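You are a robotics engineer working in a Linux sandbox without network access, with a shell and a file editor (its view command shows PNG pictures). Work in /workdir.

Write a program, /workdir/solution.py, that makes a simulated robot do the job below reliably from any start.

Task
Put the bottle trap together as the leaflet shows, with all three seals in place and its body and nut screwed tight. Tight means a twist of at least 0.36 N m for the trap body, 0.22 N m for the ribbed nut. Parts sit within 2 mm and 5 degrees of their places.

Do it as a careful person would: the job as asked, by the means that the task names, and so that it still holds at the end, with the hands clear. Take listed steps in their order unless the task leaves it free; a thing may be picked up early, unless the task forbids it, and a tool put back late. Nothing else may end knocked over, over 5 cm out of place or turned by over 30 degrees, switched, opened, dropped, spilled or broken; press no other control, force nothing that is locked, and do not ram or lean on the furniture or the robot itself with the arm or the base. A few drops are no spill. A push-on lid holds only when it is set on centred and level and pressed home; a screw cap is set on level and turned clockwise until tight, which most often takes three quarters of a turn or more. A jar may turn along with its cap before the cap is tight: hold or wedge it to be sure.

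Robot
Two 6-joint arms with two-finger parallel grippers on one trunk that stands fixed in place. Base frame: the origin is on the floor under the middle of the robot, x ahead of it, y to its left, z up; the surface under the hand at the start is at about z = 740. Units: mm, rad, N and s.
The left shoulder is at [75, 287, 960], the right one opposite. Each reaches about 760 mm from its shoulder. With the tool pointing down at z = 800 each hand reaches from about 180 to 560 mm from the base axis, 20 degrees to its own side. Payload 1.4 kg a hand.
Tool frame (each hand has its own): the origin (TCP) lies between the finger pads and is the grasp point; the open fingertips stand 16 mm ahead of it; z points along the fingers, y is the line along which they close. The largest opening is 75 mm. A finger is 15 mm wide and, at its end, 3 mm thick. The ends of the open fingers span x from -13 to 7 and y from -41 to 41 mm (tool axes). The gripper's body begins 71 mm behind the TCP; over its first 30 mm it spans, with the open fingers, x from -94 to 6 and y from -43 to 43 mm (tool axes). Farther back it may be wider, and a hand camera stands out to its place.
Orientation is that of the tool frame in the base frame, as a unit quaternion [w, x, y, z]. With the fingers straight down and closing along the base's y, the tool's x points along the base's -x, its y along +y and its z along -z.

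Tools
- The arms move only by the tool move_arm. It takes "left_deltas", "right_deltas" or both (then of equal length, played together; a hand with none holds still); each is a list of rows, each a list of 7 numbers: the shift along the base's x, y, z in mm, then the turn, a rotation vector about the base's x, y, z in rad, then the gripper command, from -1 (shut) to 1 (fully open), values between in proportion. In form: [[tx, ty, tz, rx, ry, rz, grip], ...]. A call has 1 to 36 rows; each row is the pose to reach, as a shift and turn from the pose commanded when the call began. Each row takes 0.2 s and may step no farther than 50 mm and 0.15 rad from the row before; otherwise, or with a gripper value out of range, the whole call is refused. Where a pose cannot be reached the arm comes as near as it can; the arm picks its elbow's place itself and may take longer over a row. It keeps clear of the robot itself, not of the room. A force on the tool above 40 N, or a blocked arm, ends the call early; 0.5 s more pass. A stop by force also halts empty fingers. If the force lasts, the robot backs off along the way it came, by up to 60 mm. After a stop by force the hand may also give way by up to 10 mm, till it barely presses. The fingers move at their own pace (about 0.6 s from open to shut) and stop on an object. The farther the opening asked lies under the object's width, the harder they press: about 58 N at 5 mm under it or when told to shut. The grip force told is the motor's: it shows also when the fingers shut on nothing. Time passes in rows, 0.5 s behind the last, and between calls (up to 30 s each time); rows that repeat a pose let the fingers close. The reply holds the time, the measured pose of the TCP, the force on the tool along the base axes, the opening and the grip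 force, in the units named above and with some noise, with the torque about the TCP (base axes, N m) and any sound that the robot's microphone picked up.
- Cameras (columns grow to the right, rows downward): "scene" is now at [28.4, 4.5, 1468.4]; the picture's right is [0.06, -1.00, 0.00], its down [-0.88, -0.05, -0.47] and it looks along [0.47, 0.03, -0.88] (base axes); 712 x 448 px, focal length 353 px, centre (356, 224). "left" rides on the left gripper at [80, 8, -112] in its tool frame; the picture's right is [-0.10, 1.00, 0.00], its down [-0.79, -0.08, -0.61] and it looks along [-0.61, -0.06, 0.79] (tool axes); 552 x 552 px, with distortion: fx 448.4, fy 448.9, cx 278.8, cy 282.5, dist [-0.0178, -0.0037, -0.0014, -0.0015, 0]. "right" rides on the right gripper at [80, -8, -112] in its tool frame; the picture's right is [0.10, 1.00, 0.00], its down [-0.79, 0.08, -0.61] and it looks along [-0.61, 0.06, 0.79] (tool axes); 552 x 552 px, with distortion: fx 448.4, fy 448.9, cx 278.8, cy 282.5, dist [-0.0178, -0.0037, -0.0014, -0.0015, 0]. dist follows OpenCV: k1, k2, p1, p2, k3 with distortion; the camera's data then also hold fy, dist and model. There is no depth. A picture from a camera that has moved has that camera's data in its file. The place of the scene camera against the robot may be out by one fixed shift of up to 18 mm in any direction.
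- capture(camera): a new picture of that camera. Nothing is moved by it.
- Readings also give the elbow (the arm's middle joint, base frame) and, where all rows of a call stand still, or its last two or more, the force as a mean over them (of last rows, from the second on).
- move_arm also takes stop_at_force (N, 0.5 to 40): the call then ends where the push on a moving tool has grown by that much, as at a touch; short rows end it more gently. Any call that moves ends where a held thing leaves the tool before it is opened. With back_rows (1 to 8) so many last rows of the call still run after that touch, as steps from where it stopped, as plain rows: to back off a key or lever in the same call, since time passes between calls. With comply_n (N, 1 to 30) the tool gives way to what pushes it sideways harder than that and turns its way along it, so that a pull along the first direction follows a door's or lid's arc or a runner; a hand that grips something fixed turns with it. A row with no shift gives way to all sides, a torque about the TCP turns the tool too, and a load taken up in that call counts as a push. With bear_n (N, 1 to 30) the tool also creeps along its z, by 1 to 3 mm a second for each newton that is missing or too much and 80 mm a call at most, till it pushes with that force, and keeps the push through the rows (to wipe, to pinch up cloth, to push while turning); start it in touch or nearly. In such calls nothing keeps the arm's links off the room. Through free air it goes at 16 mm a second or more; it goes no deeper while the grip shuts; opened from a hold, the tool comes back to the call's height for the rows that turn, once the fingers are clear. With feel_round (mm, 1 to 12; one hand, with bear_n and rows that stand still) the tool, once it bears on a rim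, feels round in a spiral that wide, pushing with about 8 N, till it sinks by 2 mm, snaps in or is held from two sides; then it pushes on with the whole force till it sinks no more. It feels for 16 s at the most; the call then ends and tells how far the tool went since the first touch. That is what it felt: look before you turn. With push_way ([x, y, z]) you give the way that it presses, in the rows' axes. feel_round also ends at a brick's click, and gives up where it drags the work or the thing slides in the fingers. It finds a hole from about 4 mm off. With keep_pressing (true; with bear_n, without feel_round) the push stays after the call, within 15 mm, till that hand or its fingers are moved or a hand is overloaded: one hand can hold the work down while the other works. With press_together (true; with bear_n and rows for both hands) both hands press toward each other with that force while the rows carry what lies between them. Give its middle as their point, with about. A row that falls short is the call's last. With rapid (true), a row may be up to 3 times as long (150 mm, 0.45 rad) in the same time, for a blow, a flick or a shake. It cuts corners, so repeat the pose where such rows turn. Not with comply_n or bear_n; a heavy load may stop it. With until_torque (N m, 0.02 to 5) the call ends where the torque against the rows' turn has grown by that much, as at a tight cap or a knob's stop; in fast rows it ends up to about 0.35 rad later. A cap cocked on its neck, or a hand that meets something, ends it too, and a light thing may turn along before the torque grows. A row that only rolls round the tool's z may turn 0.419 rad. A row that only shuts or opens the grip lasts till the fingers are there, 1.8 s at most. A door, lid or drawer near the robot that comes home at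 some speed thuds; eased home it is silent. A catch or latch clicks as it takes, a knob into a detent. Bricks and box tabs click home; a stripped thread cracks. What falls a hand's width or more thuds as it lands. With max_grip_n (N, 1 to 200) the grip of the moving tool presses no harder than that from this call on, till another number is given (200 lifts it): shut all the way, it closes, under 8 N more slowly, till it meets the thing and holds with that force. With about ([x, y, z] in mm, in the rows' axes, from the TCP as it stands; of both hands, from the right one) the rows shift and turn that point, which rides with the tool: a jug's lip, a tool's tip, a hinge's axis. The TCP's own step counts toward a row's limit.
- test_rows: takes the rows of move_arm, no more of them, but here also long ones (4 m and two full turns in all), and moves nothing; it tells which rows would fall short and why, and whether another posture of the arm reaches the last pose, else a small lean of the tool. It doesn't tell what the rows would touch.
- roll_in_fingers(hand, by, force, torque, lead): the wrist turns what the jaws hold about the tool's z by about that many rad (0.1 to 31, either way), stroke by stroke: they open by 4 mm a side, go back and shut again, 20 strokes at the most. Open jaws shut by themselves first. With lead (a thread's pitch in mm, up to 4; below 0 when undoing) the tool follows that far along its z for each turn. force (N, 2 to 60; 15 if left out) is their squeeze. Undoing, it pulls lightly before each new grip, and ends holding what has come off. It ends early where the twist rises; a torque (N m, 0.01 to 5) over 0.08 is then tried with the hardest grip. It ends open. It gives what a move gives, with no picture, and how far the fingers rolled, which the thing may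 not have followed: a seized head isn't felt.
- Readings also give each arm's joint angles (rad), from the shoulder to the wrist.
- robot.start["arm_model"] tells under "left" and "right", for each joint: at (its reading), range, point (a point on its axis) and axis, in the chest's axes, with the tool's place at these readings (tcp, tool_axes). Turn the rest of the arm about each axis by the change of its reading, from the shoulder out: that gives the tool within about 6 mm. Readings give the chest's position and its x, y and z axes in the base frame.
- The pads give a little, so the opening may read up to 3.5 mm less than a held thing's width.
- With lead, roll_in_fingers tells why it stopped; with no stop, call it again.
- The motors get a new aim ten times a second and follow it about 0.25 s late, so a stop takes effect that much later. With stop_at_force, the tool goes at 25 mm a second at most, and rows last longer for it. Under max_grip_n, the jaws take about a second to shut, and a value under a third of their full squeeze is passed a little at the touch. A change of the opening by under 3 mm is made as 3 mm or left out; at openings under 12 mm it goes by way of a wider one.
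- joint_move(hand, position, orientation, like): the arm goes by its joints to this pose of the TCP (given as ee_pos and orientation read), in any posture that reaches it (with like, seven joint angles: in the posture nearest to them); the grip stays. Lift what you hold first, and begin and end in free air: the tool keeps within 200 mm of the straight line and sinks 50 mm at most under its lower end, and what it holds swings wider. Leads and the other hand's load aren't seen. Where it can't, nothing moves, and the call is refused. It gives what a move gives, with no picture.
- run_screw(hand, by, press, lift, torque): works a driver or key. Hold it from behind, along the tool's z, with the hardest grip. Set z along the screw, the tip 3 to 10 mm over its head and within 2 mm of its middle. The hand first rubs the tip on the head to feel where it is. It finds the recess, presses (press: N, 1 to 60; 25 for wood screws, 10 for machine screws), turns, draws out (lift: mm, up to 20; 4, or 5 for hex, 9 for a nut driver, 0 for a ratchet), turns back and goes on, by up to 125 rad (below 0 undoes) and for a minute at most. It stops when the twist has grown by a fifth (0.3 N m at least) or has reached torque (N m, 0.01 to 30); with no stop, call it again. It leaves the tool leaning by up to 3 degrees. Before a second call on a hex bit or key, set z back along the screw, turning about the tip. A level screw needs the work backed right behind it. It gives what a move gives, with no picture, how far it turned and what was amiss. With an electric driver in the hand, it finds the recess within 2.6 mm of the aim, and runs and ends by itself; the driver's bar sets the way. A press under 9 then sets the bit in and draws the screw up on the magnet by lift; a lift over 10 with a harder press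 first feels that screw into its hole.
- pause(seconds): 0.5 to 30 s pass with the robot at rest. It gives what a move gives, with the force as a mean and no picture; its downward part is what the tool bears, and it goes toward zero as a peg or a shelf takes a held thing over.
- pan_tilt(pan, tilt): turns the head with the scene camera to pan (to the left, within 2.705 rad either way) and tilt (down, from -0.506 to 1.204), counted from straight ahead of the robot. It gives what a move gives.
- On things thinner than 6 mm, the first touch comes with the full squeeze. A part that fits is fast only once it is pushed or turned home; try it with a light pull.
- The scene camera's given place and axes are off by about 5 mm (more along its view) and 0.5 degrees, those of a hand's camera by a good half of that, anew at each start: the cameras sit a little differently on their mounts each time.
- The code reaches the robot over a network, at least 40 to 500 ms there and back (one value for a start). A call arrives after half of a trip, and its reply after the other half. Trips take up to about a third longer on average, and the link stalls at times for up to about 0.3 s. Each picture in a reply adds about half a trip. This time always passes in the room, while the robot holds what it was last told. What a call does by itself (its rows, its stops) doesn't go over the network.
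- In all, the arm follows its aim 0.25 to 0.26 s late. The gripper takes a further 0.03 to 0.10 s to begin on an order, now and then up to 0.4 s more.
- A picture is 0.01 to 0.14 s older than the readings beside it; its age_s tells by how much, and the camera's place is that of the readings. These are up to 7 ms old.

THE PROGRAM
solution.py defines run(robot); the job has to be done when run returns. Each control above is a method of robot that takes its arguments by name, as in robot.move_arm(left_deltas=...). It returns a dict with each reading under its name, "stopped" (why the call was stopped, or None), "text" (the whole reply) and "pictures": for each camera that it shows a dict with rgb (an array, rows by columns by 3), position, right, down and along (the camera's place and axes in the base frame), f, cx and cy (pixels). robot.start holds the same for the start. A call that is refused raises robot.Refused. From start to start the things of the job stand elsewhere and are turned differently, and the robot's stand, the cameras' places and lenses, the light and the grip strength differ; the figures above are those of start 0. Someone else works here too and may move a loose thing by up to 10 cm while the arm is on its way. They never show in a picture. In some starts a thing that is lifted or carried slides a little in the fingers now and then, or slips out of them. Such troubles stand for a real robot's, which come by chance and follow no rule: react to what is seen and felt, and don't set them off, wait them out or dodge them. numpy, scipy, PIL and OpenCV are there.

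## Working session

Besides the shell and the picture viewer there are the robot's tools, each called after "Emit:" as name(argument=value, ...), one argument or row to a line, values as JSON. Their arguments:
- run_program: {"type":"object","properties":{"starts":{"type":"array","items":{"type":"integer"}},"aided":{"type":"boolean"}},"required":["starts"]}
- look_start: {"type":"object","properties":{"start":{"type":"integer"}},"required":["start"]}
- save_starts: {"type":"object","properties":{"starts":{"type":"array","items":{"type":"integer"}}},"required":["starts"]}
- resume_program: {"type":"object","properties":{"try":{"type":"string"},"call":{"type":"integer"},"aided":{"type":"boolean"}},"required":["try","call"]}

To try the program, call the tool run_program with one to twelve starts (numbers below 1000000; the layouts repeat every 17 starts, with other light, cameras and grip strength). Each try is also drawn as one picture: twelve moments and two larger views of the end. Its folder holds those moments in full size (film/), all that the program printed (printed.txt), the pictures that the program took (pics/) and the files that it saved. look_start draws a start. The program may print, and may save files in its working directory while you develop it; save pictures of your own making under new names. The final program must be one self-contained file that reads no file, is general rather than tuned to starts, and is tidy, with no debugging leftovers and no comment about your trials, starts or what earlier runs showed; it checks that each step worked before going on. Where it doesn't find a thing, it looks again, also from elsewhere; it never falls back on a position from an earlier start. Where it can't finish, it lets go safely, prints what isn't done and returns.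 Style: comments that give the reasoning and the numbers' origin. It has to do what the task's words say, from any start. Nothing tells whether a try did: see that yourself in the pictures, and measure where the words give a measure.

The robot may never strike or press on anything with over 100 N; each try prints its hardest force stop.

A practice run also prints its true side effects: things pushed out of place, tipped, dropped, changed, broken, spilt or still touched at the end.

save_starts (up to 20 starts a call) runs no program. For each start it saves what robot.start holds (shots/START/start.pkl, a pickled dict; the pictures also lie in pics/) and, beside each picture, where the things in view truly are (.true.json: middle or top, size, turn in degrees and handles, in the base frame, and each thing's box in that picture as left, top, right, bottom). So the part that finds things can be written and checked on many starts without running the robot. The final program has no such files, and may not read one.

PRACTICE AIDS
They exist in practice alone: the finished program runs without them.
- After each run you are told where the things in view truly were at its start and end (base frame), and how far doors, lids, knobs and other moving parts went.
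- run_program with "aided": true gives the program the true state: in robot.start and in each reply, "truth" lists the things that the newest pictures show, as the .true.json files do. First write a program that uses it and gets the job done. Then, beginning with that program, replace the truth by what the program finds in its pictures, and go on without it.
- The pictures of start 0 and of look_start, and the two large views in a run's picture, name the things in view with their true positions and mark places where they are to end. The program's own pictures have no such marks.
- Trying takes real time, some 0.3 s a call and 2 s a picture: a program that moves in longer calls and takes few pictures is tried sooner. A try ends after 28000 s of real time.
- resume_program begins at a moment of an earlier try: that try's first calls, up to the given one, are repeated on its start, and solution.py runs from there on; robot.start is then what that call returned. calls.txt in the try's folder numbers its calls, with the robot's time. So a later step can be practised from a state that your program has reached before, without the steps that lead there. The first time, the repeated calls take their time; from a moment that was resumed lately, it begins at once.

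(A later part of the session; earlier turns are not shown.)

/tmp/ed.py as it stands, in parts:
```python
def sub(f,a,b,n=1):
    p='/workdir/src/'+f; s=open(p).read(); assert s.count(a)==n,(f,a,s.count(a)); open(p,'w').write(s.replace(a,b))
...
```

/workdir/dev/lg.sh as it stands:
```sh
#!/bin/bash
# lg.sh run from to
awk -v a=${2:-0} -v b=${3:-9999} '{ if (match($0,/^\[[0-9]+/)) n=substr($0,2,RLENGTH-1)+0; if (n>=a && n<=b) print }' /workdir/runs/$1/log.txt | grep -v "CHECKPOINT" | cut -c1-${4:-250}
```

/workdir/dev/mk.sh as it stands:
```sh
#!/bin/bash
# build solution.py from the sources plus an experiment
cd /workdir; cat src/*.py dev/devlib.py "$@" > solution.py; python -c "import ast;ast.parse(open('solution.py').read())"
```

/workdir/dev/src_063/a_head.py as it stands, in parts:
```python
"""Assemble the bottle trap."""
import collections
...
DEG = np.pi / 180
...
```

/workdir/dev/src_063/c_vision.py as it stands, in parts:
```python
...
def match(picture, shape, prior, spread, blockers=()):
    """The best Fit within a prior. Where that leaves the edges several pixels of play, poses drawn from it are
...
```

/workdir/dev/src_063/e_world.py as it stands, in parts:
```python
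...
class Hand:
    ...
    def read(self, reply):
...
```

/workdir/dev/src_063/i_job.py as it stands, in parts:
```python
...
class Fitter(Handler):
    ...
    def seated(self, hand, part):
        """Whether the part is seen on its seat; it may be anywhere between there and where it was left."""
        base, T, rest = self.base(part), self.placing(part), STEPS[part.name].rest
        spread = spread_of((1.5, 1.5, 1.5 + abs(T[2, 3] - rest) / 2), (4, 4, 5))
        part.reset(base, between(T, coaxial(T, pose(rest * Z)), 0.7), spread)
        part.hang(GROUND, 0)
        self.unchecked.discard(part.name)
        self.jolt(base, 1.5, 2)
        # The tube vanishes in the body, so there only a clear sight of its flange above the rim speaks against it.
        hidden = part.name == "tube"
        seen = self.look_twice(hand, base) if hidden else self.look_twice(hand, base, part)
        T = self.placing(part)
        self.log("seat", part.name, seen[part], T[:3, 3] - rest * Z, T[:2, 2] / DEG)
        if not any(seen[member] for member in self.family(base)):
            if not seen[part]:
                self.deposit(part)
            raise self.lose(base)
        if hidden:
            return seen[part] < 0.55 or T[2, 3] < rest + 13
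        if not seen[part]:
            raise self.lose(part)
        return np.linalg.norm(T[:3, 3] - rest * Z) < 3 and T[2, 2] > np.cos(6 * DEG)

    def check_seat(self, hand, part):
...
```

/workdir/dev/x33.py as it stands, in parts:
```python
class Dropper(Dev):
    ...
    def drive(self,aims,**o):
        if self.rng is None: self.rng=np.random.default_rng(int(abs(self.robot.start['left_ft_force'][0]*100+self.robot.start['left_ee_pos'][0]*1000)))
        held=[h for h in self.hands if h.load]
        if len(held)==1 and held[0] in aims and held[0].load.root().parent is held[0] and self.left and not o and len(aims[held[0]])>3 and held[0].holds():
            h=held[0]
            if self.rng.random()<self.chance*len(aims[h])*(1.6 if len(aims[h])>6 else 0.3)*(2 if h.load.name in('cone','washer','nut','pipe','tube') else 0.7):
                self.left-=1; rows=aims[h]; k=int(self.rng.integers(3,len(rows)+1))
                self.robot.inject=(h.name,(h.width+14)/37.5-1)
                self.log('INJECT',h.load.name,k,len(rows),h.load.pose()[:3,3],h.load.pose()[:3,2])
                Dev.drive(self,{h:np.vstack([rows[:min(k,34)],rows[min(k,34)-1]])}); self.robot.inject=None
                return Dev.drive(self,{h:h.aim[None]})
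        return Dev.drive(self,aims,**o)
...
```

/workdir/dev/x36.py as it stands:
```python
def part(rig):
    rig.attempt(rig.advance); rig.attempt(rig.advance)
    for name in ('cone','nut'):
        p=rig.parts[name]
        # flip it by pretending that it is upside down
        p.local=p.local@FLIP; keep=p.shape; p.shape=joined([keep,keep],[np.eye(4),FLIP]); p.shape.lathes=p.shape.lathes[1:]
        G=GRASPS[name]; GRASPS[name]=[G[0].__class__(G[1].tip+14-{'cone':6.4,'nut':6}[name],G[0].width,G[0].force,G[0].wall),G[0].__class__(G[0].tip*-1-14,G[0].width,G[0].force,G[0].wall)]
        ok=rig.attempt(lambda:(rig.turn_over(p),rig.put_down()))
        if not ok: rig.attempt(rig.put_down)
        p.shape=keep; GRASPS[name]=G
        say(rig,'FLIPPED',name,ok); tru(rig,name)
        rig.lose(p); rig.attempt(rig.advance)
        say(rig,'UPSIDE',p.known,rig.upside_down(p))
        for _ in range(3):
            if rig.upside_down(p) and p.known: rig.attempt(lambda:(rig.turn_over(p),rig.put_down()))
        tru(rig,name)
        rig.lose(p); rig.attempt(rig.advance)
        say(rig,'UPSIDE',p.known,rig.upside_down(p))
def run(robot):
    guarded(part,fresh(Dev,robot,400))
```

```bash
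cd /workdir; sed -n 140,176p src/b_shapes.py; sed -n 1,100p src/e_world.py; cat dev/final.py | head -40
```

```text
    def edges(self, eye, step):
        sides = []
        for out, along in ((X, Y), (-X, Y), (Y, X), (-Y, X)):
            middle = out * np.r_[self.HALF, 0]
            end = along * (np.r_[self.HALF, 0] - self.CORNER)
            # The edges are rounded: the wood ends near the foot of a side that faces the eye, else near its top.
            middle = middle - (7.6 if (eye - middle) @ out > 0 else 1.5) * Z
            sides.append(line_edges([middle - end, middle + end], out, 4.0))
        fittings = [peg.edges(eye, 2.5) for peg in self.pegs]
        fittings = [rows[rows[:, 2].any(axis=1) & (rows[:, 0, 2] > 5)] for rows in fittings]
        for x, y, half in self.RAILS:
            for side in (1, -1):
                flank, tip = x + 2.3 * side, y + half * side
                fittings.append(line_edges([(flank, y - half, 8.8), (flank, y + half, 8.8)], side * X, 4.0))
                fittings.append(line_edges([(x - 1, tip, 8.8), (x + 1, tip, 8.8)], side * Y, 1.0))
        sides, fittings = np.vstack(sides), np.vstack(fittings)
        return np.vstack([sides, fittings]), np.array(["wood"] * len(sides) + ["light"] * len(fittings))


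class Leaflet:
    """The A3 sheet, leaning back on its stand; origin on the table under the middle of its foot."""
    WIDTH, LENGTH = 420.0, 297.0
    UP = np.array([0, np.sin(28 * DEG), np.cos(28 * DEG)])

    def distance(self, points):
        sheet = np.stack([points[..., 0], points @ np.cross(self.UP, X), points @ self.UP], axis=-1)
        return box_distance(sheet, (-self.WIDTH / 2, 0, -50), (self.WIDTH / 2, 100, self.LENGTH))

    def edges(self, eye, step):
        a, b = (side * self.WIDTH / 2 * X + 2 * Z for side in (-1, 1))
        up = self.LENGTH * self.UP
        rows = np.vstack([line_edges(ends, out, 8.0) for ends, out in
                          (([a, b], -self.UP), ([a + up, b + up], self.UP), ([a, a + up], -X), ([b, b + up], X))])
        return rows, np.full(len(rows), "light")


# ---------------------------------------------------------------------------------------------------------------
# Where everything truly is. The arms' readings are off by degrees, so one Kalman filter learns the errors of the
# joints and of the cameras' mounts together with the places of the things, from every picture that is taken.

class Filter:
    SIZE = 160

    def __init__(self):
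        self.cov, self.used, self.members = np.zeros((self.SIZE, self.SIZE)), 0, []

    def enrol(self, member, spread):
        slot = slice(self.used, self.used + len(spread))
        self.used, self.cov[slot, slot] = slot.stop, spread
        self.members.append(member)
        return slot

    def relative(self, frame, reference):
        """The frame's pose in the reference's axes, and its nudge per error of the state."""
        T = inv(reference.pose()) @ frame.pose()
        return T, frame.rate() - adjoint(inv(T)) @ reference.rate()

    def expect(self, frame, reference):
        T, rate = self.relative(frame, reference)
        return T, rate @ self.cov @ rate.T

    def observe(self, frame, reference, seen, info, pull=0, floor=0):
        """Take in that the frame is at pose seen in the reference's axes, with this information matrix."""
        T, rate = self.relative(frame, reference)
        shared = self.cov @ rate.T
        gain = shared @ np.linalg.inv(np.eye(6) + info @ (rate @ shared + floor))
        change = gain @ (info @ gap(T, seen) + pull)
        self.cov -= gain @ info @ shared.T
        self.cov = (self.cov + self.cov.T) / 2
        for member in self.members:
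            member.correct(change[member.slot])


class Ground:
    """The base frame."""

    def pose(self):
        return np.eye(4)

    def rate(self):
        return np.zeros((6, Filter.SIZE))


GROUND = Ground()


class Frame:
    """A pose in a parent's axes, whose error is part of the filter's state."""

    def __init__(self, world, parent, local, spread):
        self.world, self.parent, self.local = world, parent, local
        self.slot = world.enrol(self, spread)

    def pose(self):
        return self.parent.pose() @ self.local

    def rate(self):
        rate = adjoint(inv(self.local)) @ self.parent.rate()
        rate[:, self.slot] += np.eye(6)
        return rate

    def correct(self, change):
        self.local = self.local @ nudge(change)

    def doubt(self, spread):
        self.world.cov[self.slot, self.slot] += spread

    def reset(self, parent, local, spread):
        """Forget what was known."""
        self.parent, self.local = parent, local
        self.world.cov[self.slot] = self.world.cov[:, self.slot] = 0
        self.doubt(spread)

    def hang(self, parent, spread):
        """From now on it moves with another parent; it may have shifted by spread in the change."""
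        change = np.eye(Filter.SIZE)
        self.local, change[self.slot] = self.world.relative(self, parent)
        self.parent, self.world.cov = parent, change @ self.world.cov @ change.T
        self.doubt(spread)


class Thing(Frame):
    def __init__(self, world, name, shape):
        super().__init__(world, GROUND, np.eye(4), np.zeros((6, 6)))
        self.name, self.shape = name, shape
        self.figure = shape                  # what to look for when it is lost
        self.found = self.standing = False   # standing: it has been set upright on the board and left there
        self.misses, self.lost_at = 0, None  # pictures in a row that should have shown it; where it was last

    def root(self):
        """The thing that this one is built on."""
        return self.parent.root() if isinstance(self.parent, Thing) else self

    def top(self):
        """The middle of a standing part's upper end."""
        return self.pose()[:3, 3] + self.shape.half * Z
"""Build the final solution.py: the sources without their log lines."""
import glob,re,ast,sys
text='\n\n\n'.join(open(f).read().strip('\n') for f in sorted(glob.glob('/workdir/src/*.py')))+'\n'
text=''.join(l for l in text.splitlines(True) if not re.match(r'\s*self\.log\(',l))
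assert '.log(' not in text.replace('np.log(','')
tree=ast.parse(text)
for f in ast.walk(tree):
    if isinstance(f,ast.FunctionDef):
        st={n.id for n in ast.walk(f) if isinstance(n,ast.Name) and isinstance(n.ctx,ast.Store)}|{a.arg for a in f.args.args}
        ld={n.id for n in ast.walk(f) if isinstance(n,ast.Name) and isinstance(n.ctx,ast.Load)}
        if st-ld-{'_','self'}: print('unused in',f.name,st-ld-{'_','self'})
names=[n.name for n in ast.walk(tree) if isinstance(n,(ast.FunctionDef,ast.ClassDef))]+[t.id for n in ast.walk(tree) if isinstance(n,ast.Assign) for t in ast.walk(n) if isinstance(t,ast.Name) and isinstance(t.ctx,ast.Store) and t.id.isupper()]
for n in set(names):
    if len(re.findall(r'\b'+n+r'\b',text))<2 and n not in('run','__init__'): print('never used:',n)
for a in {n.attr for n in ast.walk(tree) if isinstance(n,ast.Attribute) and isinstance(n.ctx,ast.Store)}-{n.attr for n in ast.walk(tree) if isinstance(n,ast.Attribute) and isinstance(n.ctx,ast.Load)}: print('attribute never read:',a)
long=[(i+1,len(l)) for i,l in enumerate(text.splitlines()) if len(l)>120]
print(len(text.splitlines()),'lines; over 120:',long)
open(sys.argv[1] if len(sys.argv)>1 else '/workdir/solution.py','w').write(text)
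```

```bash
cd /workdir; cat > /tmp/e2.py <<'E'
exec(open('/tmp/ed.py').read())
sub('a_head.py','"""Assemble the bottle trap."""','''"""Assemble the bottle trap in the leaflet's order: cup, its seal, body, dip tube, cone seal, nut, pipe, washer.

The parts are found by fitting the edges of their outlines to the pictures. The arms' readings are off by far more
than the fits have play, so each part is centred by what both hand cameras see, and is then seen to lie on its seat.
A thread is started with the cup standing on the board, and tightened in the air while the other hand holds the cup.

What to do next always follows from what is known of the parts, so a mishap needs no plan of its own: a part that has
slipped or been moved is marked as lost, is found again, and its step comes up anew.
"""''')
E
python /tmp/e2.py; dev/mk.sh dev/x21.py dev/x33.py; cat dev/x21.py
```

```text
def report(rig):
    tr=rig.robot.truth
    if 'cup' not in tr: return
    say(rig,'TRUTH',*['%s %s t%s @%d;'%(n,[int(v) for v in t['centre']],t['tilt'],t['n']) for n,t in tr.items() if n!='board' and t['n']>=rig.robot.n-4])
class Dev(Fitter):
    most=9
    def attempt(self,action):
        ok=super().attempt(action); report(self); checkpoint(self)
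        self.troubles=getattr(self,'troubles',0)+(not ok)
        if self.troubles>self.most or self.vain_searches>1: raise SystemExit('too many troubles')
        return ok
def job(rig):
    rig.work(); print('undone',rig.undone())
    import resource; say(rig,'END',rig.undone(),'MEM',resource.getrusage(0).ru_maxrss/1e3,'CPU',time.process_time())
def guarded(f,*a,**k):
    try: f(*a,**k)
    except BaseException:
        LOG(traceback.format_exc()); print(traceback.format_exc()[-500:])
```

Emit:
run_program(
  starts=[180,181,182,183,184,185,186,187,188],
  aided=true,
)

```text
start 180: the program ran to its end; ended at 1025 s after 461 calls; force stops 0; side effects: none; picture: runs/064_start180/film.png
truly, at the start (base frame, mm): trap cup middle [413.0, -181.0, 774.0], turned 49.0 degrees; cup seal middle [321.0, 223.0, 761.0], turned -86.0 degrees; dip tube middle [307.0, 104.0, 798.0], turned 127.0 degrees; cone washer middle [337.0, 4.0, 763.0], turned -86.0 degrees; inlet pipe middle [483.0, 144.0, 791.0], turned 12.0 degrees; flat washer middle [344.0, -86.0, 761.0], turned -86.0 degrees; trap body middle [453.0, 325.0, 776.0], turned -171.0 degrees; ribbed nut middle [385.0, 89.0, 759.0], turned -100.0 degrees; trap parts board middle [379.0, 112.0, 752.0], turned -86.0 degrees
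truly, at the end (base frame, mm): trap cup middle [407.0, -19.0, 777.0], turned 98.0 degrees; cup seal middle [408.0, -19.0, 794.0], turned 9.0 degrees; inlet pipe middle [407.0, -19.0, 906.0], turned -10.0 degrees; flat washer middle [407.0, -19.0, 944.0], turned -131.0 degrees; trap body middle [397.0, -27.0, 836.0], turned -143.0 degrees; ribbed nut middle [407.0, -19.0, 875.0], turned 91.0 degrees; trap parts board middle [379.0, 112.0, 752.0], turned -86.0 degrees
Mishap: a part slipped out of the fingers
Mishap: a part slipped out of the fingers
undone []

start 181: the program ran to its end; ended at 753 s after 411 calls; force stops 0; side effects: none; picture: runs/064_start181/film.png
truly, at the start (base frame, mm): trap cup middle [558.0, 137.0, 777.0], turned -15.0 degrees; cup seal middle [439.0, 232.0, 761.0], turned -93.0 degrees; dip tube middle [587.0, 60.0, 798.0], turned 87.0 degrees; cone washer middle [425.0, 12.0, 763.0], turned -93.0 degrees; inlet pipe middle [358.0, -146.0, 791.0], turned 59.0 degrees; flat washer middle [420.0, -78.0, 761.0], turned -93.0 degrees; trap body middle [332.0, 168.0, 772.0], turned 82.0 degrees; ribbed nut middle [350.0, 262.0, 758.0], turned 106.0 degrees; trap parts board middle [481.0, 114.0, 752.0], turned -93.0 degrees
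truly, at the end (base frame, mm): trap cup middle [476.0, 77.0, 777.0], turned 78.0 degrees; cone washer middle [477.0, 77.0, 877.0], turned 109.0 degrees; inlet pipe middle [477.0, 77.0, 906.0], turned 98.0 degrees; flat washer middle [477.0, 78.0, 944.0], turned -60.0 degrees; trap body middle [469.0, 88.0, 836.0], turned 121.0 degrees; ribbed nut middle [476.0, 77.0, 875.0], turned 109.0 degrees; trap parts board middle [481.0, 114.0, 752.0], turned -93.0 degrees
Mishap: a part slipped out of the fingers
undone []

start 182: the program ran to its end; ended at 786 s after 426 calls; force stops 0; side effects: none; picture: runs/064_start182/film.png
truly, at the start (base frame, mm): trap cup middle [539.0, 19.0, 777.0], turned 159.0 degrees; cup seal middle [387.0, 121.0, 761.0], turned -82.0 degrees; dip tube middle [553.0, 124.0, 798.0], turned 149.0 degrees; cone washer middle [419.0, -97.0, 763.0], turned -82.0 degrees; inlet pipe middle [371.0, -262.0, 791.0], turned -132.0 degrees; flat washer middle [433.0, -186.0, 761.0], turned -82.0 degrees; trap body middle [389.0, 242.0, 776.0], turned -178.0 degrees; ribbed nut middle [338.0, -115.0, 759.0], turned -141.0 degrees; trap parts board middle [454.0, 14.0, 752.0], turned -82.0 degrees
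truly, at the end (base frame, mm): trap cup middle [437.0, 43.0, 777.0], turned 66.0 degrees; cup seal middle [437.0, 43.0, 794.0], turned -153.0 degrees; cone washer middle [437.0, 43.0, 877.0], turned 171.0 degrees; inlet pipe middle [437.0, 44.0, 906.0], turned -50.0 degrees; flat washer middle [437.0, 44.0, 944.0], turned -129.0 degrees; trap body middle [439.0, 30.0, 836.0], turned -81.0 degrees; ribbed nut middle [437.0, 43.0, 875.0], turned 123.0 degrees
Mishap: a part slipped out of the fingers
Mishap: a part slipped out of the fingers
undone []

start 183: the program ran to its end; ended at 824 s after 475 calls; force stops 0; side effects: none; picture: runs/064_start183/film.png
truly, at the start (base frame, mm): trap cup middle [397.0, 102.0, 777.0], turned -68.0 degrees; cup seal middle [403.0, 213.0, 761.0], turned -92.0 degrees; dip tube middle [543.0, 111.0, 798.0], turned 164.0 degrees; cone washer middle [396.0, -7.0, 763.0], turned -92.0 degrees; inlet pipe middle [576.0, -29.0, 791.0], turned 153.0 degrees; flat washer middle [393.0, -97.0, 761.0], turned -92.0 degrees; trap body middle [564.0, 287.0, 776.0], turned -40.0 degrees; ribbed nut middle [496.0, 46.0, 759.0], turned 169.0 degrees; trap parts board middle [450.0, 96.0, 752.0], turned -92.0 degrees
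truly, at the end (base frame, mm): trap cup middle [459.0, 64.0, 777.0], turned -31.0 degrees; cone washer middle [458.0, 64.0, 877.0], turned -56.0 degrees; inlet pipe middle [459.0, 64.0, 906.0], turned 172.0 degrees; flat washer middle [459.0, 65.0, 944.0], turned -51.0 degrees; trap body middle [471.0, 60.0, 836.0], turned -16.0 degrees; ribbed nut middle [459.0, 64.0, 875.0], turned 178.0 degrees; trap parts board middle [450.0, 96.0, 752.0], turned -92.0 degrees
Mishap: a part slipped out of the fingers
Mishap: a part slipped out of the fingers
undone []

start 184: the program ran to its end; ended at 857 s after 444 calls; force stops 0; side effects: none; picture: runs/064_start184/film.png
truly, at the start (base frame, mm): trap cup middle [301.0, -126.0, 774.0], turned 145.0 degrees; cup seal middle [386.0, 103.0, 761.0], turned -87.0 degrees; dip tube middle [363.0, -33.0, 798.0], turned -173.0 degrees; cone washer middle [398.0, -117.0, 763.0], turned -87.0 degrees; inlet pipe middle [473.0, -186.0, 791.0], turned 53.0 degrees; flat washer middle [403.0, -207.0, 761.0], turned -87.0 degrees; trap body middle [466.0, 90.0, 776.0], turned 87.0 degrees; ribbed nut middle [578.0, -43.0, 759.0], turned 107.0 degrees; trap parts board middle [442.0, -10.0, 752.0], turned -87.0 degrees; red tape gun middle [440.0, 744.0, 769.0], turned 10.0 degrees
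truly, at the end (base frame, mm): trap cup middle [378.0, 36.0, 777.0], turned -65.0 degrees; cup seal middle [377.0, 35.0, 794.0], turned 24.0 degrees; inlet pipe middle [378.0, 35.0, 906.0], turned 93.0 degrees; flat washer middle [379.0, 35.0, 944.0], turned -108.0 degrees; trap body middle [374.0, 48.0, 836.0], turned 106.0 degrees; ribbed nut middle [378.0, 36.0, 875.0], turned -31.0 degrees; trap parts board middle [443.0, -9.0, 752.0], turned -87.0 degrees
Mishap: a part slipped out of the fingers
Mishap: the cone is not where it was
undone []

start 185: the program ran to its end; ended at 1001 s after 468 calls; force stops 0; side effects: none; picture: runs/064_start185/film.png
truly, at the start (base frame, mm): trap cup middle [470.0, 127.0, 773.0], turned 26.0 degrees; cup seal middle [270.0, 102.0, 761.0], turned -83.0 degrees; dip tube middle [219.0, -170.0, 798.0], turned 56.0 degrees; cone washer middle [297.0, -116.0, 763.0], turned -83.0 degrees; inlet pipe middle [231.0, -11.0, 791.0], turned 176.0 degrees; flat washer middle [307.0, -205.0, 761.0], turned -83.0 degrees; trap body middle [358.0, 136.0, 776.0], turned 11.0 degrees; ribbed nut middle [394.0, -17.0, 759.0], turned 131.0 degrees; trap parts board middle [334.0, -6.0, 752.0], turned -83.0 degrees
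truly, at the end (base frame, mm): trap cup middle [362.0, 22.0, 777.0], turned 18.0 degrees; cup seal middle [361.0, 21.0, 794.0], turned -115.0 degrees; inlet pipe middle [362.0, 23.0, 906.0], turned -154.0 degrees; flat washer middle [362.0, 22.0, 944.0], turned -123.0 degrees; trap body middle [375.0, 25.0, 836.0], turned 15.0 degrees; ribbed nut middle [362.0, 22.0, 875.0], turned 101.0 degrees; trap parts board middle [334.0, -6.0, 752.0], turned -83.0 degrees
Mishap: a part slipped out of the fingers
Mishap: a part slipped out of the fingers
undone []

start 186: the program ran to its end; ended at 873 s after 422 calls; force stops 0; side effects: none; picture: runs/064_start186/film.png
truly, at the start (base frame, mm): trap cup middle [474.0, 20.0, 777.0], turned 103.0 degrees; cup seal middle [295.0, 118.0, 761.0], turned -91.0 degrees; dip tube middle [360.0, -88.0, 798.0], turned -110.0 degrees; cone washer middle [293.0, -102.0, 763.0], turned -91.0 degrees; inlet pipe middle [235.0, -35.0, 791.0], turned -116.0 degrees; flat washer middle [292.0, -192.0, 761.0], turned -91.0 degrees; trap body middle [390.0, 253.0, 776.0], turned -122.0 degrees; ribbed nut middle [201.0, -241.0, 758.0], turned 129.0 degrees; trap parts board middle [344.0, 2.0, 752.0], turned -91.0 degrees; trap leaflet middle [654.0, 122.0, 873.0], turned -85.0 degrees
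truly, at the end (base frame, mm): trap cup middle [344.0, -15.0, 777.0], turned 124.0 degrees; cup seal middle [344.0, -15.0, 794.0], turned 58.0 degrees; cone washer middle [344.0, -15.0, 877.0], turned 8.0 degrees; inlet pipe middle [344.0, -15.0, 906.0], turned -179.0 degrees; flat washer middle [344.0, -16.0, 944.0], turned -161.0 degrees; trap body middle [353.0, -25.0, 836.0], turned -49.0 degrees; ribbed nut middle [344.0, -15.0, 875.0], turned 70.0 degrees; trap parts board middle [344.0, 2.0, 752.0], turned -91.0 degrees
Mishap: a part slipped out of the fingers
Mishap: the nut is not where it was
undone []

start 187: the program ran to its end; ended at 965 s after 486 calls; force stops 0; side effects: none; picture: runs/064_start187/film.png
truly, at the start (base frame, mm): trap cup middle [447.0, -210.0, 777.0], turned -107.0 degrees; cup seal middle [374.0, 176.0, 761.0], turned -85.0 degrees; dip tube middle [522.0, 172.0, 798.0], turned 132.0 degrees; cone washer middle [394.0, -44.0, 763.0], turned -85.0 degrees; inlet pipe middle [275.0, -123.0, 760.0], turned -79.0 degrees; flat washer middle [403.0, -133.0, 761.0], turned -85.0 degrees; trap body middle [364.0, 268.0, 776.0], turned 84.0 degrees; ribbed nut middle [590.0, -41.0, 757.0], turned -166.0 degrees; trap parts board middle [434.0, 66.0, 752.0], turned -85.0 degrees
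truly, at the end (base frame, mm): trap cup middle [427.0, 15.0, 777.0], turned -38.0 degrees; inlet pipe middle [427.0, 15.0, 906.0], turned -6.0 degrees; flat washer middle [427.0, 15.0, 944.0], turned -132.0 degrees; trap body middle [419.0, 26.0, 836.0], turned 128.0 degrees; ribbed nut middle [427.0, 15.0, 875.0], turned 18.0 degrees; trap parts board middle [434.0, 66.0, 752.0], turned -85.0 degrees
Mishap: a part slipped out of the fingers
Mishap: a part slipped out of the fingers
undone []

start 188: the program ran to its end; ended at 786 s after 412 calls; force stops 0; side effects: none; picture: runs/064_start188/film.png
truly, at the start (base frame, mm): trap cup middle [474.0, -28.0, 777.0], turned -57.0 degrees; cup seal middle [283.0, 84.0, 761.0], turned -84.0 degrees; dip tube middle [234.0, -38.0, 798.0], turned 170.0 degrees; cone washer middle [307.0, -134.0, 763.0], turned -84.0 degrees; inlet pipe middle [436.0, -249.0, 791.0], turned -157.0 degrees; flat washer middle [317.0, -224.0, 761.0], turned -84.0 degrees; trap body middle [404.0, 124.0, 779.0], turned -63.0 degrees; ribbed nut middle [264.0, -293.0, 759.0], turned 14.0 degrees; trap parts board middle [345.0, -24.0, 752.0], turned -84.0 degrees; trap leaflet middle [673.0, -15.0, 873.0], turned -83.0 degrees
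truly, at the end (base frame, mm): trap cup middle [271.0, 15.0, 777.0], turned -35.0 degrees; cup seal middle [270.0, 14.0, 794.0], turned -103.0 degrees; cone washer middle [271.0, 15.0, 877.0], turned -39.0 degrees; inlet pipe middle [271.0, 15.0, 906.0], turned -117.0 degrees; flat washer middle [271.0, 15.0, 944.0], turned -130.0 degrees; trap body middle [264.0, 3.0, 836.0], turned -117.0 degrees; ribbed nut middle [271.0, 15.0, 875.0], turned 63.0 degrees; trap parts board middle [345.0, -24.0, 752.0], turned -84.0 degrees; red tape gun middle [340.0, 694.0, 769.0], turned 10.0 degrees
Mishap: a part slipped out of the fingers
undone []
```

```bash
cd /workdir; cp -r src dev/src_064; cat dev/near.sh; dev/near.sh 064 2>&1 | cut -c1-200 | head -70; grep -c INJECT runs/064*/log.txt
```

```text
#!/bin/bash
# near misses of a batch
for d in /workdir/runs/$1_*; do echo "== ${d##*/}"; grep -hE "wiggle|stroke|wide|audit|TROUBLE|clings.* 0\.[4-9]|relay|outlet|TEXT.*(stop|thud|crack)|lifted" $d/log.txt | grep -v "TEXT.*until_torque\|TEXT.*torque" | sed -E 's/^\[([0-9]+) [0-9/]+\]/\1/; s/ +/ /g' | cut -c1-${2:-70} | head -${3:-14} | tr '\n' '|'; echo; done
== 064_start180
58 TROUBLE Stuck('a part slipped out of the fingers') False|141 lifted body 0.75 20.31 0.38|159 wide body 0.54 0.55 [-0. -0.1 0. -0. 0. 0.1]|167 outlet 0 9 [-6.4 -2.8 3.4]|176 outlet 3 9 [-18.4 -17.4 
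== 064_start181
124 lifted body 0.81 19.69 -21.75|128 outlet 8 9 [-8.7 -1.9 0. ]|128 wide cup 0.2 0.82 [ 1.8 -1.6 21.3 -3. 5.9 0.8]|147 outlet 8 9 [-20.6 -13.7 -11.9]|156 outlet 7 9 [-1. 0. 0.]|169 wide body 0.56 0.5
== 064_start182
127 lifted body 0.62 20.89 -0.36|142 outlet 3 9 [-6.5 -5.8 23.5]|150 outlet 1 9 [-8.9 -7.2 -4.7]|151 wide body 0.56 0.56 [-0. 0.1 0.1 0.1 -0. 0.1]|163 outlet 3 9 [0. 0. 1.2]|183 TROUBLE Stuck('a part 
== 064_start183
36 TROUBLE Stuck('a part slipped out of the fingers') False|117 lifted body 0.73 19.87 0.71|140 outlet 3 9 [-2.1 -0.3 0.8]|150 outlet 5 9 [-8.9 -7.1 -0.3]|163 wide body 0.6 0.6 [ 0. -0. -0. -0. -0. 0.
== 064_start184
55 TROUBLE Stuck('a part slipped out of the fingers') False|135 lifted body 0.78 17.1 -10.29|139 outlet 7 9 [-0.3 0. 0. ]|139 wide cup 0.7 0.68 [ 0.1 -0.5 0.4 0.4 0.1 -2.3]|141 outlet 5 9 [ 0. 0.1 20.
== 064_start185
33 outlet 0 9 [0. 0. 0.]|123 lifted body 0.74 19.8 1.54|139 outlet 4 9 [-20.3 -15.6 -12.6]|148 outlet 3 9 [-7.1 -3.8 20.4]|156 outlet 3 9 [-22.8 -20.1 -11.7]|213 TROUBLE Stuck('a part slipped out of t
== 064_start186
75 outlet 7 9 [-9.2 -5.2 -2.7]|94 wide body 0.34 0.59 [-1. -4.1 -8.6 -1.3 -0.5 4.5]|114 lifted body 0.69 22.66 -0.09|128 outlet 8 9 [0. 0. 0.2]|146 outlet 6 9 [-19.8 -18.9 -10.2]|146 wide body 0.32 0.
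== 064_start187
137 lifted body 0.69 20.26 -0.43|152 outlet 3 9 [-16. -13.7 17.2]|161 outlet 4 9 [-21. -16.9 -10.1]|162 outlet 1 9 [-4.2 -0.8 0. ]|174 outlet 1 9 [0. 0. 0.6]|175 outlet 3 9 [-5.8 -4.7 27.3]| TEXT 192 
== 064_start188
93 TROUBLE Stuck('a part slipped out of the fingers') False|120 wide body 0.66 0.67 [-0. -0.1 -0.1 -0.1 -0. 2. ]|147 lifted body 0.8 20.4 -17.76|151 outlet 6 9 [0. 0. 0.]|151 wide cup 0.48 0.83 [-0.3 
runs/064_start180/log.txt:2
runs/064_start181/log.txt:2
runs/064_start182/log.txt:2
runs/064_start183/log.txt:2
runs/064_start184/log.txt:2
runs/064_start185/log.txt:2
runs/064_start186/log.txt:2
runs/064_start187/log.txt:2
runs/064_start188/log.txt:2
```

```bash
cd /workdir; grep -h "\] seat \|\] home \|\] tight " runs/064*/log.txt runs/061*/log.txt | cut -d']' -f2- | sort | cut -c1-80 | awk '{printf "%s;  ", $0; if (NR%3==0) print ""}'; for r in runs/064*; do echo $r; grep "wind" $r/log.txt | awk '$5>0.3 {printf "%s/%s ", $5,$6}'; echo; done
```

```text
 home body [ 0.   0.  59.8];   home body [ 0.   0.1 59.1];   home body [ 0.1  0.2 59.1];  
 home body [ 0.1 -0.  59.5];   home body [ 0.1 -0.1 60.7];   home body [ 0.2  0.  58.8];  
 home body [ 0.2  0.1 59. ];   home body [ 0.3 -0.2 58.6];   home body [ 0.3 -0.3 58.4];  
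 home body [ 0.3 -0.4 59.1];   home body [ 0.5  0.3 58.4];   home body [-0.  -0.1 60.1];  
 home body [-0.  -0.2 60.4];   home body [-0.1  0.1 59.3];   home body [-0.1  0.3 59.8];  
 home body [-0.1 -0.  59.5];   home body [-0.1 -0.1 59.1];   home body [-0.2  0.1 58.9];  
 home nut [ 0.   0.2 37.3];   home nut [ 0.  -0.1 36.6];   home nut [ 0.1  0.3 37.1];  
 home nut [ 0.1 -0.4 37.6];   home nut [ 0.2  0.3 36.9];   home nut [ 0.2  0.4 37.2];  
 home nut [ 0.2 -0.3 37.4];   home nut [ 0.3 -0.  37.2];   home nut [ 0.4  0.  36. ];  
 home nut [ 0.4 -0.  36.7];   home nut [-0.   0.5 38.4];   home nut [-0.1  0.2 37.1];  
 home nut [-0.1  0.3 36.4];   home nut [-0.1 -0.2 37. ];   home nut [-0.2 -0.4 36.6];  
 home nut [-0.4 -0.3 38.1];   seat body 0.54 [-0.7 -0.2  0.3] [1.2 0.5];   seat body 0.58 [-0.4  0.3  0. ] [0.2 0. ];  
 seat body 0.59 [-0.4 -0.  -0.3] [0.1 0.1];   seat body 0.6 [ 0.8  0.9 -0.2] [ 0.4 -1.5];   seat body 0.6 [-0.2  0.1 -0.3] [ 0.2 -0.1];  
 seat body 0.61 [-0.1 -0.3  0.9] [-0.8 -0.4];   seat body 0.62 [ 0.6 -0.3 -0.2] [-0.1 -0.1];   seat body 0.63 [ 0.3 -0.4 -0.3] [-0.1 -0.2];  
 seat body 0.63 [-0.1 -0.1  0.2] [ 0.4 -0.1];   seat body 0.63 [-0.1 -0.2 -0.3] [-0.   0.1];   seat body 0.64 [-0.6  0.4  0.1] [0.2 0.1];  
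 seat body 0.67 [ 0.5 -0.5 -0.2] [0.3 0.4];   seat body 0.67 [-0.2 -0.8  0.7] [ 0.3 -0.1];   seat body 0.67 [-0.6 -0.8 -0.2] [0.3 0.2];  
 seat body 0.68 [0.1 0.2 0.1] [ 0.1 -0.7];   seat body 0.7 [ 0.7  0.6 -0.4] [ 0.  -0.7];   seat body 0.7 [0.1 0.1 0. ] [0.1 0.3];  
 seat body 0.71 [-0.5 -0.8  0.7] [0.  0.2];   seat cone 0.9 [-0.4 -1.  -0.4] [-0.1 -0.3];   seat cone 0.92 [-0.5  0.   0.2] [0.1 0.5];  
 seat cone 0.92 [-0.8 -0.5 -0.3] [0.  0.1];   seat cone 0.93 [ 0.5 -0.7 -0.3] [-0.3 -0.1];   seat cone 0.93 [-1.2  0.  -0.3] [-0.1 -0.4];  
 seat cone 0.94 [ 1.2 -0.2  1.7] [-4.   1.7];   seat cone 0.94 [-0.2 -0.3 -0.4] [0.2 0.3];   seat cone 0.94 [-0.3  0.5 -0.5] [-0.2 -0.5];  
 seat cone 0.94 [-0.5 -0.3 -0.1] [0.1 0.1];   seat cone 0.94 [-0.7  0.1 -0.3] [-0.8  0.8];   seat cone 0.94 [-0.8 -0.6 -0.3] [ 0.2 -0.8];  
 seat cone 0.95 [ 0.2 -0.  -0.2] [-0.1 -0. ];   seat cone 0.95 [ 0.3 -0.   0.6] [-0.2 -0.9];   seat cone 0.95 [ 1.1  0.3 -0.1] [-0.5 -0. ];  
 seat cone 0.95 [-0.4 -0.2  0.4] [-0.2 -0.5];   seat cone 0.96 [ 0.6  0.  -0.3] [-0.3 -0.4];   seat nut 0.56 [ 0.  -0.4  0.2] [-0.3 -0.3];  
 seat nut 0.57 [ 0.  -0.2 -0.1] [0.2 0.4];   seat nut 0.57 [ 0.2  0.  -0.1] [ 0.4 -0.2];   seat nut 0.57 [-0.3  0.1  0.4] [0.2 0.3];  
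 seat nut 0.58 [-0.7  0.   0.3] [0.8 0.9];   seat nut 0.6 [0.4 0.1 0.3] [0.4 0.3];   seat nut 0.61 [ 0.1 -0.5  0. ] [0.6 0.2];  
 seat nut 0.61 [-0.4 -0.5  0.6] [0.5 0.2];   seat nut 0.62 [ 0.3 -0.1  0.7] [-0.2 -0.4];   seat nut 0.63 [0.1 0.1 0.4] [-0.5  0. ];  
 seat nut 0.66 [-0.1  0.3  0.5] [ 0.7 -0.1];   seat nut 0.67 [-0.1  0.2  0.3] [ 0.  -0.1];   seat nut 0.67 [-0.3  0.1 -0.2] [-1.1  0.5];  
 seat nut 0.69 [ 0.5 -0.   0.2] [ 0.3 -0.1];   seat nut 0.69 [0.1 0.6 0.1] [ 0.4 -0.2];   seat nut 0.72 [-0.3  0.2  0.1] [-0.6  0.1];  
 seat pipe 0.63 [-0.3 -0.4  0.1] [ 0.  -0.1];   seat pipe 0.63 [-0.6 -0.2  0.8] [-0.2  0.1];   seat pipe 0.63 [0.4 0.9 0.5] [ 0.1 -0.2];  
 seat pipe 0.67 [ 0.4 -0.2  0.3] [0.3 0.1];   seat pipe 0.68 [ 0.3  0.1 -0.2] [ 0.2 -0.1];   seat pipe 0.69 [ 0.   0.6 -0.3] [-0.3  0.1];  
 seat pipe 0.69 [ 0.3  1.  -0. ] [ 0.1 -0. ];   seat pipe 0.69 [-0.5  0.4 -0.1] [0.1 0.6];   seat pipe 0.69 [-0.5 -0.5  0.3] [ 0.2 -0.3];  
 seat pipe 0.69 [-0.6  0.4  0.2] [-0.1  0.4];   seat pipe 0.7 [-0.4  0.2 -0. ] [-0.2  0.1];   seat pipe 0.7 [-0.8 -0.4 -0.1] [-0.2 -0.5];  
 seat pipe 0.71 [-0.9  0.4  0.5] [-0.   0.3];   seat pipe 0.72 [0.1 0.8 0. ] [-0.1  0.1];   seat pipe 0.75 [-0.6 -0.7  0.2] [-0.3  0.6];  
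 seat pipe 0.81 [-0.3  0.3 -0.2] [-1.1 -0.5];   seat seal 0.78 [ 0.1  0.1 -0.7] [ 0.5 -0.4];   seat seal 0.84 [ 0.4 -0.2 -1. ] [-0.4 -0.7];  
 seat seal 0.85 [ 0.2 -0.5 -0.3] [ 1.5 -2.2];   seat seal 0.86 [ 0.1 -0.4 -0.8] [-0.4  0.9];   seat seal 0.87 [ 0.3  0.  -0.9] [-2.4 -0.5];  
 seat seal 0.88 [ 0.  -0.5 -0.9] [-1.2 -0.6];   seat seal 0.88 [ 0.3 -0.4 -0.7] [-0.7 -1.5];   seat seal 0.88 [-0.1  0.1 -1. ] [-0.2  0.2];  
 seat seal 0.88 [-0.5  0.4 -0.8] [ 3.1 -3.7];   seat seal 0.89 [ 0.1  0.1 -0.7] [2.6 0. ];   seat seal 0.89 [ 0.2  0.1 -0.8] [-0.6 -0.4];  
 seat seal 0.89 [-0.4 -0.6 -1.1] [1.6 2. ];   seat seal 0.9 [ 0.2 -0.6 -0.7] [-1.6  0.1];   seat seal 0.9 [-0.2  0.2 -0.9] [ 0.3 -0.7];  
 seat seal 0.91 [ 0.3 -0.5 -1. ] [-2.1  0.1];   seat seal 0.91 [-0.3 -0.2 -0.9] [ 0.6 -0.7];   seat seal 0.93 [ 0.1 -0.2 -0.8] [-1.8  0.5];  
 seat seal 0.94 [-0.  -0.2 -0.9] [-1.4 -0.6];   seat seal 0.95 [-2.3 -3.2  7.7] [-10.9 -13.1];   seat tube 0 [0.  0.1 0. ] [ 0. -0.];  
 seat tube 0.52 [-0.4  1.5  8.7] [-9.4  0.5];   seat tube 0.52 [-2.8  0.1  4.8] [-1.8 -0.5];   seat tube 0.55 [ 1.1 -0.5 -0.5] [-1.2  0.6];  
 seat tube 0.55 [-0.4 -3.9  5.2] [ 0.1 -1.2];   seat tube 0.55 [-2.7  1.6  4.9] [-3.7  1.7];   seat tube 0.55 [1.3 1.9 4.6] [1.5 1.5];  
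 seat tube 0.56 [-0.1  2.   4.7] [-1.2  4.1];   seat tube 0.56 [-0.7 -0.3  0. ] [0.1 0.2];   seat tube 0.56 [-1.  -0.2 -0.5] [ 0.9 -0.6];  
 seat tube 0.57 [-1.4 -2.1  4.4] [-2.3 -2.9];   seat tube 0.58 [ 3.4 -2.4  4.7] [ 0.3 -0.4];   seat tube 0.58 [-3.9 -0.7  4.5] [-2.9 -1.4];  
 seat tube 0.59 [-2.   1.  -0.9] [1.3 0.2];   seat tube 0.63 [-0.9 -1.3  2.7] [0.2 0.5];   seat tube 0.63 [-1.6 -5.3  4.8] [-0.7 -0.1];  
 seat tube 0.64 [-0.1  0.6 -0.6] [-0.2 -1.9];   seat tube 0.69 [0.9 0.7 9.8] [-0.1 -0.3];   seat washer 0.73 [-0.7 -0.2  0.3] [0.9 0.5];  
 seat washer 0.76 [-0.2  0.5 -0. ] [ 0.1 -1.4];   seat washer 0.82 [-0.2 -0.4  0.4] [ 0.7 -0.2];   seat washer 0.82 [-0.5 -0.6  0. ] [ 0.1 -1. ];  
 seat washer 0.84 [ 0.8  0.7 -0. ] [0.4 0.4];   seat washer 0.84 [-0.  -0.9  0.1] [ 0.  -0.9];   seat washer 0.84 [-0.3 -0.7 -0.1] [ 0.8 -0.4];  
 seat washer 0.84 [-0.8 -0.3  0. ] [ 0.2 -0.9];   seat washer 0.85 [-0.3  0.7  0.3] [-0.3 -0.8];   seat washer 0.85 [-0.5 -0.4  0.4] [ 0.8 -0.5];  
 seat washer 0.86 [ 0.  -0.6 -0.4] [0.6 0.2];   seat washer 0.86 [ 0.7  0.6 -0.1] [0.3 0.6];   seat washer 0.87 [ 0.6 -0.3 -0. ] [0.8 0.2];  
 seat washer 0.88 [ 0.3 -0.4  0.3] [ 0.6 -0.1];   seat washer 0.89 [-0.7  0.2 -0.4] [ 0.6 -0.1];   seat washer 0.9 [-0.7  0.   2.1] [ 6.7 -0.1];  
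 seat washer 0.91 [ 0.3  0.2 -0.1] [-0.5 -0.2];   tight body [ 0.1 -0.1 58.9];   tight body [ 0.1 -0.2 59. ];  
 tight body [ 0.1 -0.4 59.9];   tight body [ 0.1 -0.6 59.4];   tight body [ 0.2 -0.1 59. ];  
 tight body [ 0.2 -0.2 59.1];   tight body [ 0.3  0.3 59.3];   tight body [ 0.4 -0.1 59.1];  
 tight body [ 0.4 -0.2 59. ];   tight body [ 0.6 -0.2 59.4];   tight body [ 0.7 -0.2 59.5];  
 tight body [ 0.8  0.2 59.2];   tight body [-0.  -0.2 59.7];   tight body [-0.  -0.5 59.1];  
 tight body [-0.1  0.2 59.2];   tight body [-0.2  0.1 58.8];   tight body [-0.2  0.3 59.7];  
 tight body [-0.3 -0.1 58.9];   tight nut [ 0.   0.6 36.2];   tight nut [ 0.1  0.3 37.9];  
 tight nut [ 0.1 -0.4 34.9];   tight nut [ 0.1 -0.5 35.8];   tight nut [ 0.2  0.1 37.2];  
 tight nut [-0.1  0.1 36.4];   tight nut [-0.1 -0.1 37. ];   tight nut [-0.1 -0.3 35.7];  
 tight nut [-0.1 -0.5 37.2];   tight nut [-0.2 -0.3 36.4];   tight nut [-0.2 -0.3 36.9];  
 tight nut [-0.2 -0.4 35.7];   tight nut [-0.2 -0.6 36.7];   tight nut [-0.3  0.  35.9];  
 tight nut [-0.3 -0.3 36.7];   tight nut [-0.4  0.2 36.5];  runs/064_start180
0.34/0.41 0.55/0.62 0.58/0.62 0.35/0.39 0.4/0.46 0.5/0.57 
runs/064_start181
0.38/0.46 0.52/0.59 0.56/0.62 0.33/0.39 0.39/0.42 0.46/0.48 
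runs/064_start182
0.37/0.44 0.52/0.58 0.62/0.68 0.4/0.46 0.52/0.55 
runs/064_start183
0.32/0.36 0.5/0.56 0.54/0.58 0.61/0.66 0.39/0.43 0.56/0.62 
runs/064_start184
0.46/0.52 0.44/0.49 0.57/0.62 0.34/0.34 0.36/0.38 0.39/0.44 0.46/0.5 
runs/064_start185
0.31/0.37 0.6/0.68 0.42/0.46 0.41/0.46 0.47/0.51 
runs/064_start186
0.33/0.37 0.57/0.63 0.44/0.49 
runs/064_start187
0.37/0.43 0.55/0.6 0.57/0.61 0.32/0.38 0.4/0.45 0.5/0.57 
runs/064_start188
0.4/0.48 0.56/0.62 0.61/0.68 0.32/0.39 0.41/0.45 0.42/0.48 
```

```bash
cd /workdir; cat > /tmp/se.py <<'E'
import re,glob,numpy as np,collections
d=collections.defaultdict(list)
for f in sorted(glob.glob('/workdir/runs/0[3-6]*/log.txt')):
    for l in open(f):
        m=re.match(r'\[(\d+) .*?\] seat (\w+) (\S+) \[(.*?)\] \[(.*?)\]',l)
        if m and m[3] not in('0','None'):
            p=np.array(m[4].split(),float); t=np.hypot(*map(float,m[5].split()))
            d[m[2]].append((np.linalg.norm(p),t,f.split('/')[-2],m[1],p))
for n in ('washer','pipe','cone','seal','nut','body'):
    a=np.array([x[:2] for x in d[n]]); print(n,len(a),np.percentile(a,[50,90,95],axis=0).round(1).T.tolist())
    for x in d[n]:
        if (x[0]>1.7 or x[1]>3.5) and x[0]<3.5 and x[1]<8: print('   ',round(x[0],1),round(x[1],1),*x[2:])
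E
python /tmp/se.py
```

```text
washer 94 [[0.7, 1.0, 2.2], [0.7, 1.1, 6.7]]
    2.3 6.7 044_start122 521 [-0.7 -0.2  2.2]
    2.4 7.4 051_start152 378 [-0.1 -0.7  2.3]
    2.2 6.7 061_start173 500 [-0.7  0.   2.1]
pipe 89 [[0.7, 1.1, 1.4], [0.3, 0.7, 0.8]]
    2.0 0.3 041_start114 376 [ 1.6 -0.7  1. ]
    2.0 0.5 060_start157 537 [-1.2  1.6  0.3]
cone 103 [[0.8, 1.1, 2.0], [0.4, 0.9, 4.1]]
    2.3 5.1 050_start136 254 [0.9 0.5 2.1]
    2.8 7.9 050_start141 337 [0.1 2.  1.9]
    2.7 7.7 050_start141 352 [0.5 1.9 1.8]
    2.5 7.7 050_start141 365 [0.5 1.9 1.5]
    2.1 4.3 064_start180 287 [ 1.2 -0.2  1.7]
seal 116 [[0.9, 1.3, 1.5], [1.4, 2.8, 4.7]]
    0.6 3.5 033_start50 73 [ 0.5 -0.3 -0.2]
    3.0 5.2 033_start56 326 [-1.3 -0.7 -2.6]
    0.5 4.8 041_start105 323 [-0.1 -0.4  0.2]
    0.7 4.7 044_start127 83 [-0.2  0.1  0.7]
    2.8 4.6 046_start130 154 [ 1.1  0.3 -2.6]
    1.0 4.8 061_start171 80 [-0.5  0.4 -0.8]
nut 95 [[0.4, 0.8, 0.9], [0.5, 1.1, 1.3]]
    2.6 0.7 032_start42 244 [ 1.8 -1.7 -0.7]
    2.0 0.3 046_start132 321 [-0.1  0.4 -2. ]
body 104 [[0.7, 1.1, 1.2], [0.4, 0.8, 1.0]]
    1.9 0.5 032_start34 97 [ 1.9 -0.   0.1]
    1.7 0.6 032_start45 89 [ 1.6  0.5 -0.4]
    2.0 0.7 050_start140 123 [-1.8 -0.8 -0.1]
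```

```bash
cd /workdir; for r in 050_start136 064_start180; do echo $r; grep -o "cone \[[0-9, -]*\] t[0-9]* @[0-9]*" runs/$r/log.txt | tail -9 | tr '\n' ';'; echo;  grep -o "nut \[[0-9, -]*\] t[0-9]* @[0-9]*" runs/$r/log.txt | tail -9 | tr '\n' ';'; echo; done; dev/lg.sh 050_start141 325 420 150 | grep "seat\|stroke\|TROUBLE\|clasp\|plan"
```

```text
050_start136
cone [350, 78, 879] t5 @254;cone [350, 77, 877] t0 @293;cone [351, 82, 898] t2 @307;cone [339, 34, 964] t45 @345;cone [440, 19, 877] t0 @354;cone [440, 19, 877] t0 @405;cone [440, 19, 877] t0 @444;cone [440, 19, 877] t0 @444;cone [440, 19, 877] t0 @445;
nut [591, -41, 757] t17 @254;nut [351, 77, 882] t0 @293;nut [351, 81, 901] t2 @307;nut [341, 32, 963] t45 @345;nut [439, 19, 875] t0 @354;nut [439, 19, 875] t0 @405;nut [439, 19, 875] t0 @444;nut [439, 19, 875] t0 @444;nut [439, 19, 875] t0 @445;
064_start180
cone [408, -37, 879] t5 @287;cone [408, -37, 877] t0 @317;cone [404, -41, 896] t1 @331;cone [327, 3, 970] t57 @376;cone [408, -19, 877] t0 @385;cone [408, -19, 877] t0 @425;cone [408, -19, 877] t0 @460;cone [408, -19, 877] t0 @460;cone [408, -19, 877] t0 @461;
nut [385, 89, 759] t0 @287;nut [409, -37, 882] t0 @317;nut [405, -41, 899] t1 @331;nut [328, 6, 969] t57 @376;nut [407, -19, 875] t0 @385;nut [407, -19, 875] t0 @425;nut [407, -19, 875] t0 @460;nut [407, -19, 875] t0 @460;nut [407, -19, 875] t0 @461;
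[337 613/1037] seat cone 0.89 [0.1 2.  1.9] [ 0.2 -7.9]
[337 613/1037] stroke cone right 1.25 [-0.7  0.7 -0. ] [-0.7  0.7  0. ] [ 0.2  0.2 -1. ]
[352 640/1067] seat cone 0.95 [0.5 1.9 1.8] [-2.4 -7.3]
[352 640/1067] stroke cone right 1.25 [-0.5  0.9 -0. ] [-0.5  0.9  0. ] [ 0.2  0.1 -1. ]
[365 657/1090] seat cone 0.95 [0.5 1.9 1.5] [-2.5 -7.3]
[365 657/1090] TROUBLE Stuck('the cone is not on its seat') False
[366 660/1093] plan cone 1.0 right tilt 15.0
[372 670/1103] clasp cone 5.8 18.2
[395 695/1147] seat cone 0.96 [ 0.   0.3 -0.9] [ 0.1 -0.2]
[395 695/1147] plan nut 1.0 right tilt 15.0
[401 706/1158] clasp nut 53.2 28.4
```

```bash
cd /workdir; cat > /tmp/e3.py <<'E'
exec(open('/tmp/ed.py').read())
sub('i_job.py','''        return np.linalg.norm(T[:3, 3] - rest * Z) < 3 and T[2, 2] > np.cos(6 * DEG)
''','''        # The last part has to be within the task's measure as it lies; the threads will press the other rings home.
        shift, degrees = (2, 4) if part.name == "washer" else (3, 6)
        return np.linalg.norm(T[:3, 3] - rest * Z) < shift and T[2, 2] > np.cos(degrees * DEG)
''')
E
python /tmp/e3.py; grep -h INJECT runs/0[56]*/log.txt | awk '{print $4}' | sort | uniq -c; echo; for f in runs/0[3-6]*/log.txt; do if ! grep -q INJECT $f; then grep -B6 "TROUBLE Stuck('a part slipped" $f | grep -v "TRUTH\|CHECK\|TEXT\|outlet\|looks" | grep -B1 TROUBLE | grep -v "TROUBLE\|^--" | awk '{print $3,$4}'; fi; done | sort | uniq -c | sort -rn
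```

```text
     18 body
      4 cone
      3 cup
      9 nut
      6 seal
     11 tube

      2 lifted body
      2 clasp cone
      2 carry tube
      1 close in
      1 clasp tube
      1 clasp nut
      1 clasp cup
      1 carry seal
      1 carry pipe
      1 carry cone
      1 carry body
      1 align tube
      1 align seal
```

```bash
cd /workdir; sed -e "s/(2 if h.load.name in('cone','washer','nut','pipe','tube') else 0.7)/{'cone':1.8,'pipe':3.5,'washer':4.5,'nut':0.3}.get(h.load.name,0)/" -e "s/left=2/left=3/" dev/x33.py > dev/x36.py; diff dev/x33.py dev/x36.py | cut -c1-220; dev/mk.sh dev/x21.py dev/x36.py; python -m py_compile solution.py
```

```text
3c3
<     most=10; chance=0.007; left=2; rng=None
---
>     most=10; chance=0.007; left=3; rng=None
9c9
<             if self.rng.random()<self.chance*len(aims[h])*(1.6 if len(aims[h])>6 else 0.3)*(2 if h.load.name in('cone','washer','nut','pipe','tube') else 0.7):
---
>             if self.rng.random()<self.chance*len(aims[h])*(1.6 if len(aims[h])>6 else 0.3)*{'cone':1.8,'pipe':3.5,'washer':4.5,'nut':0.3}.get(h.load.name,0):
```

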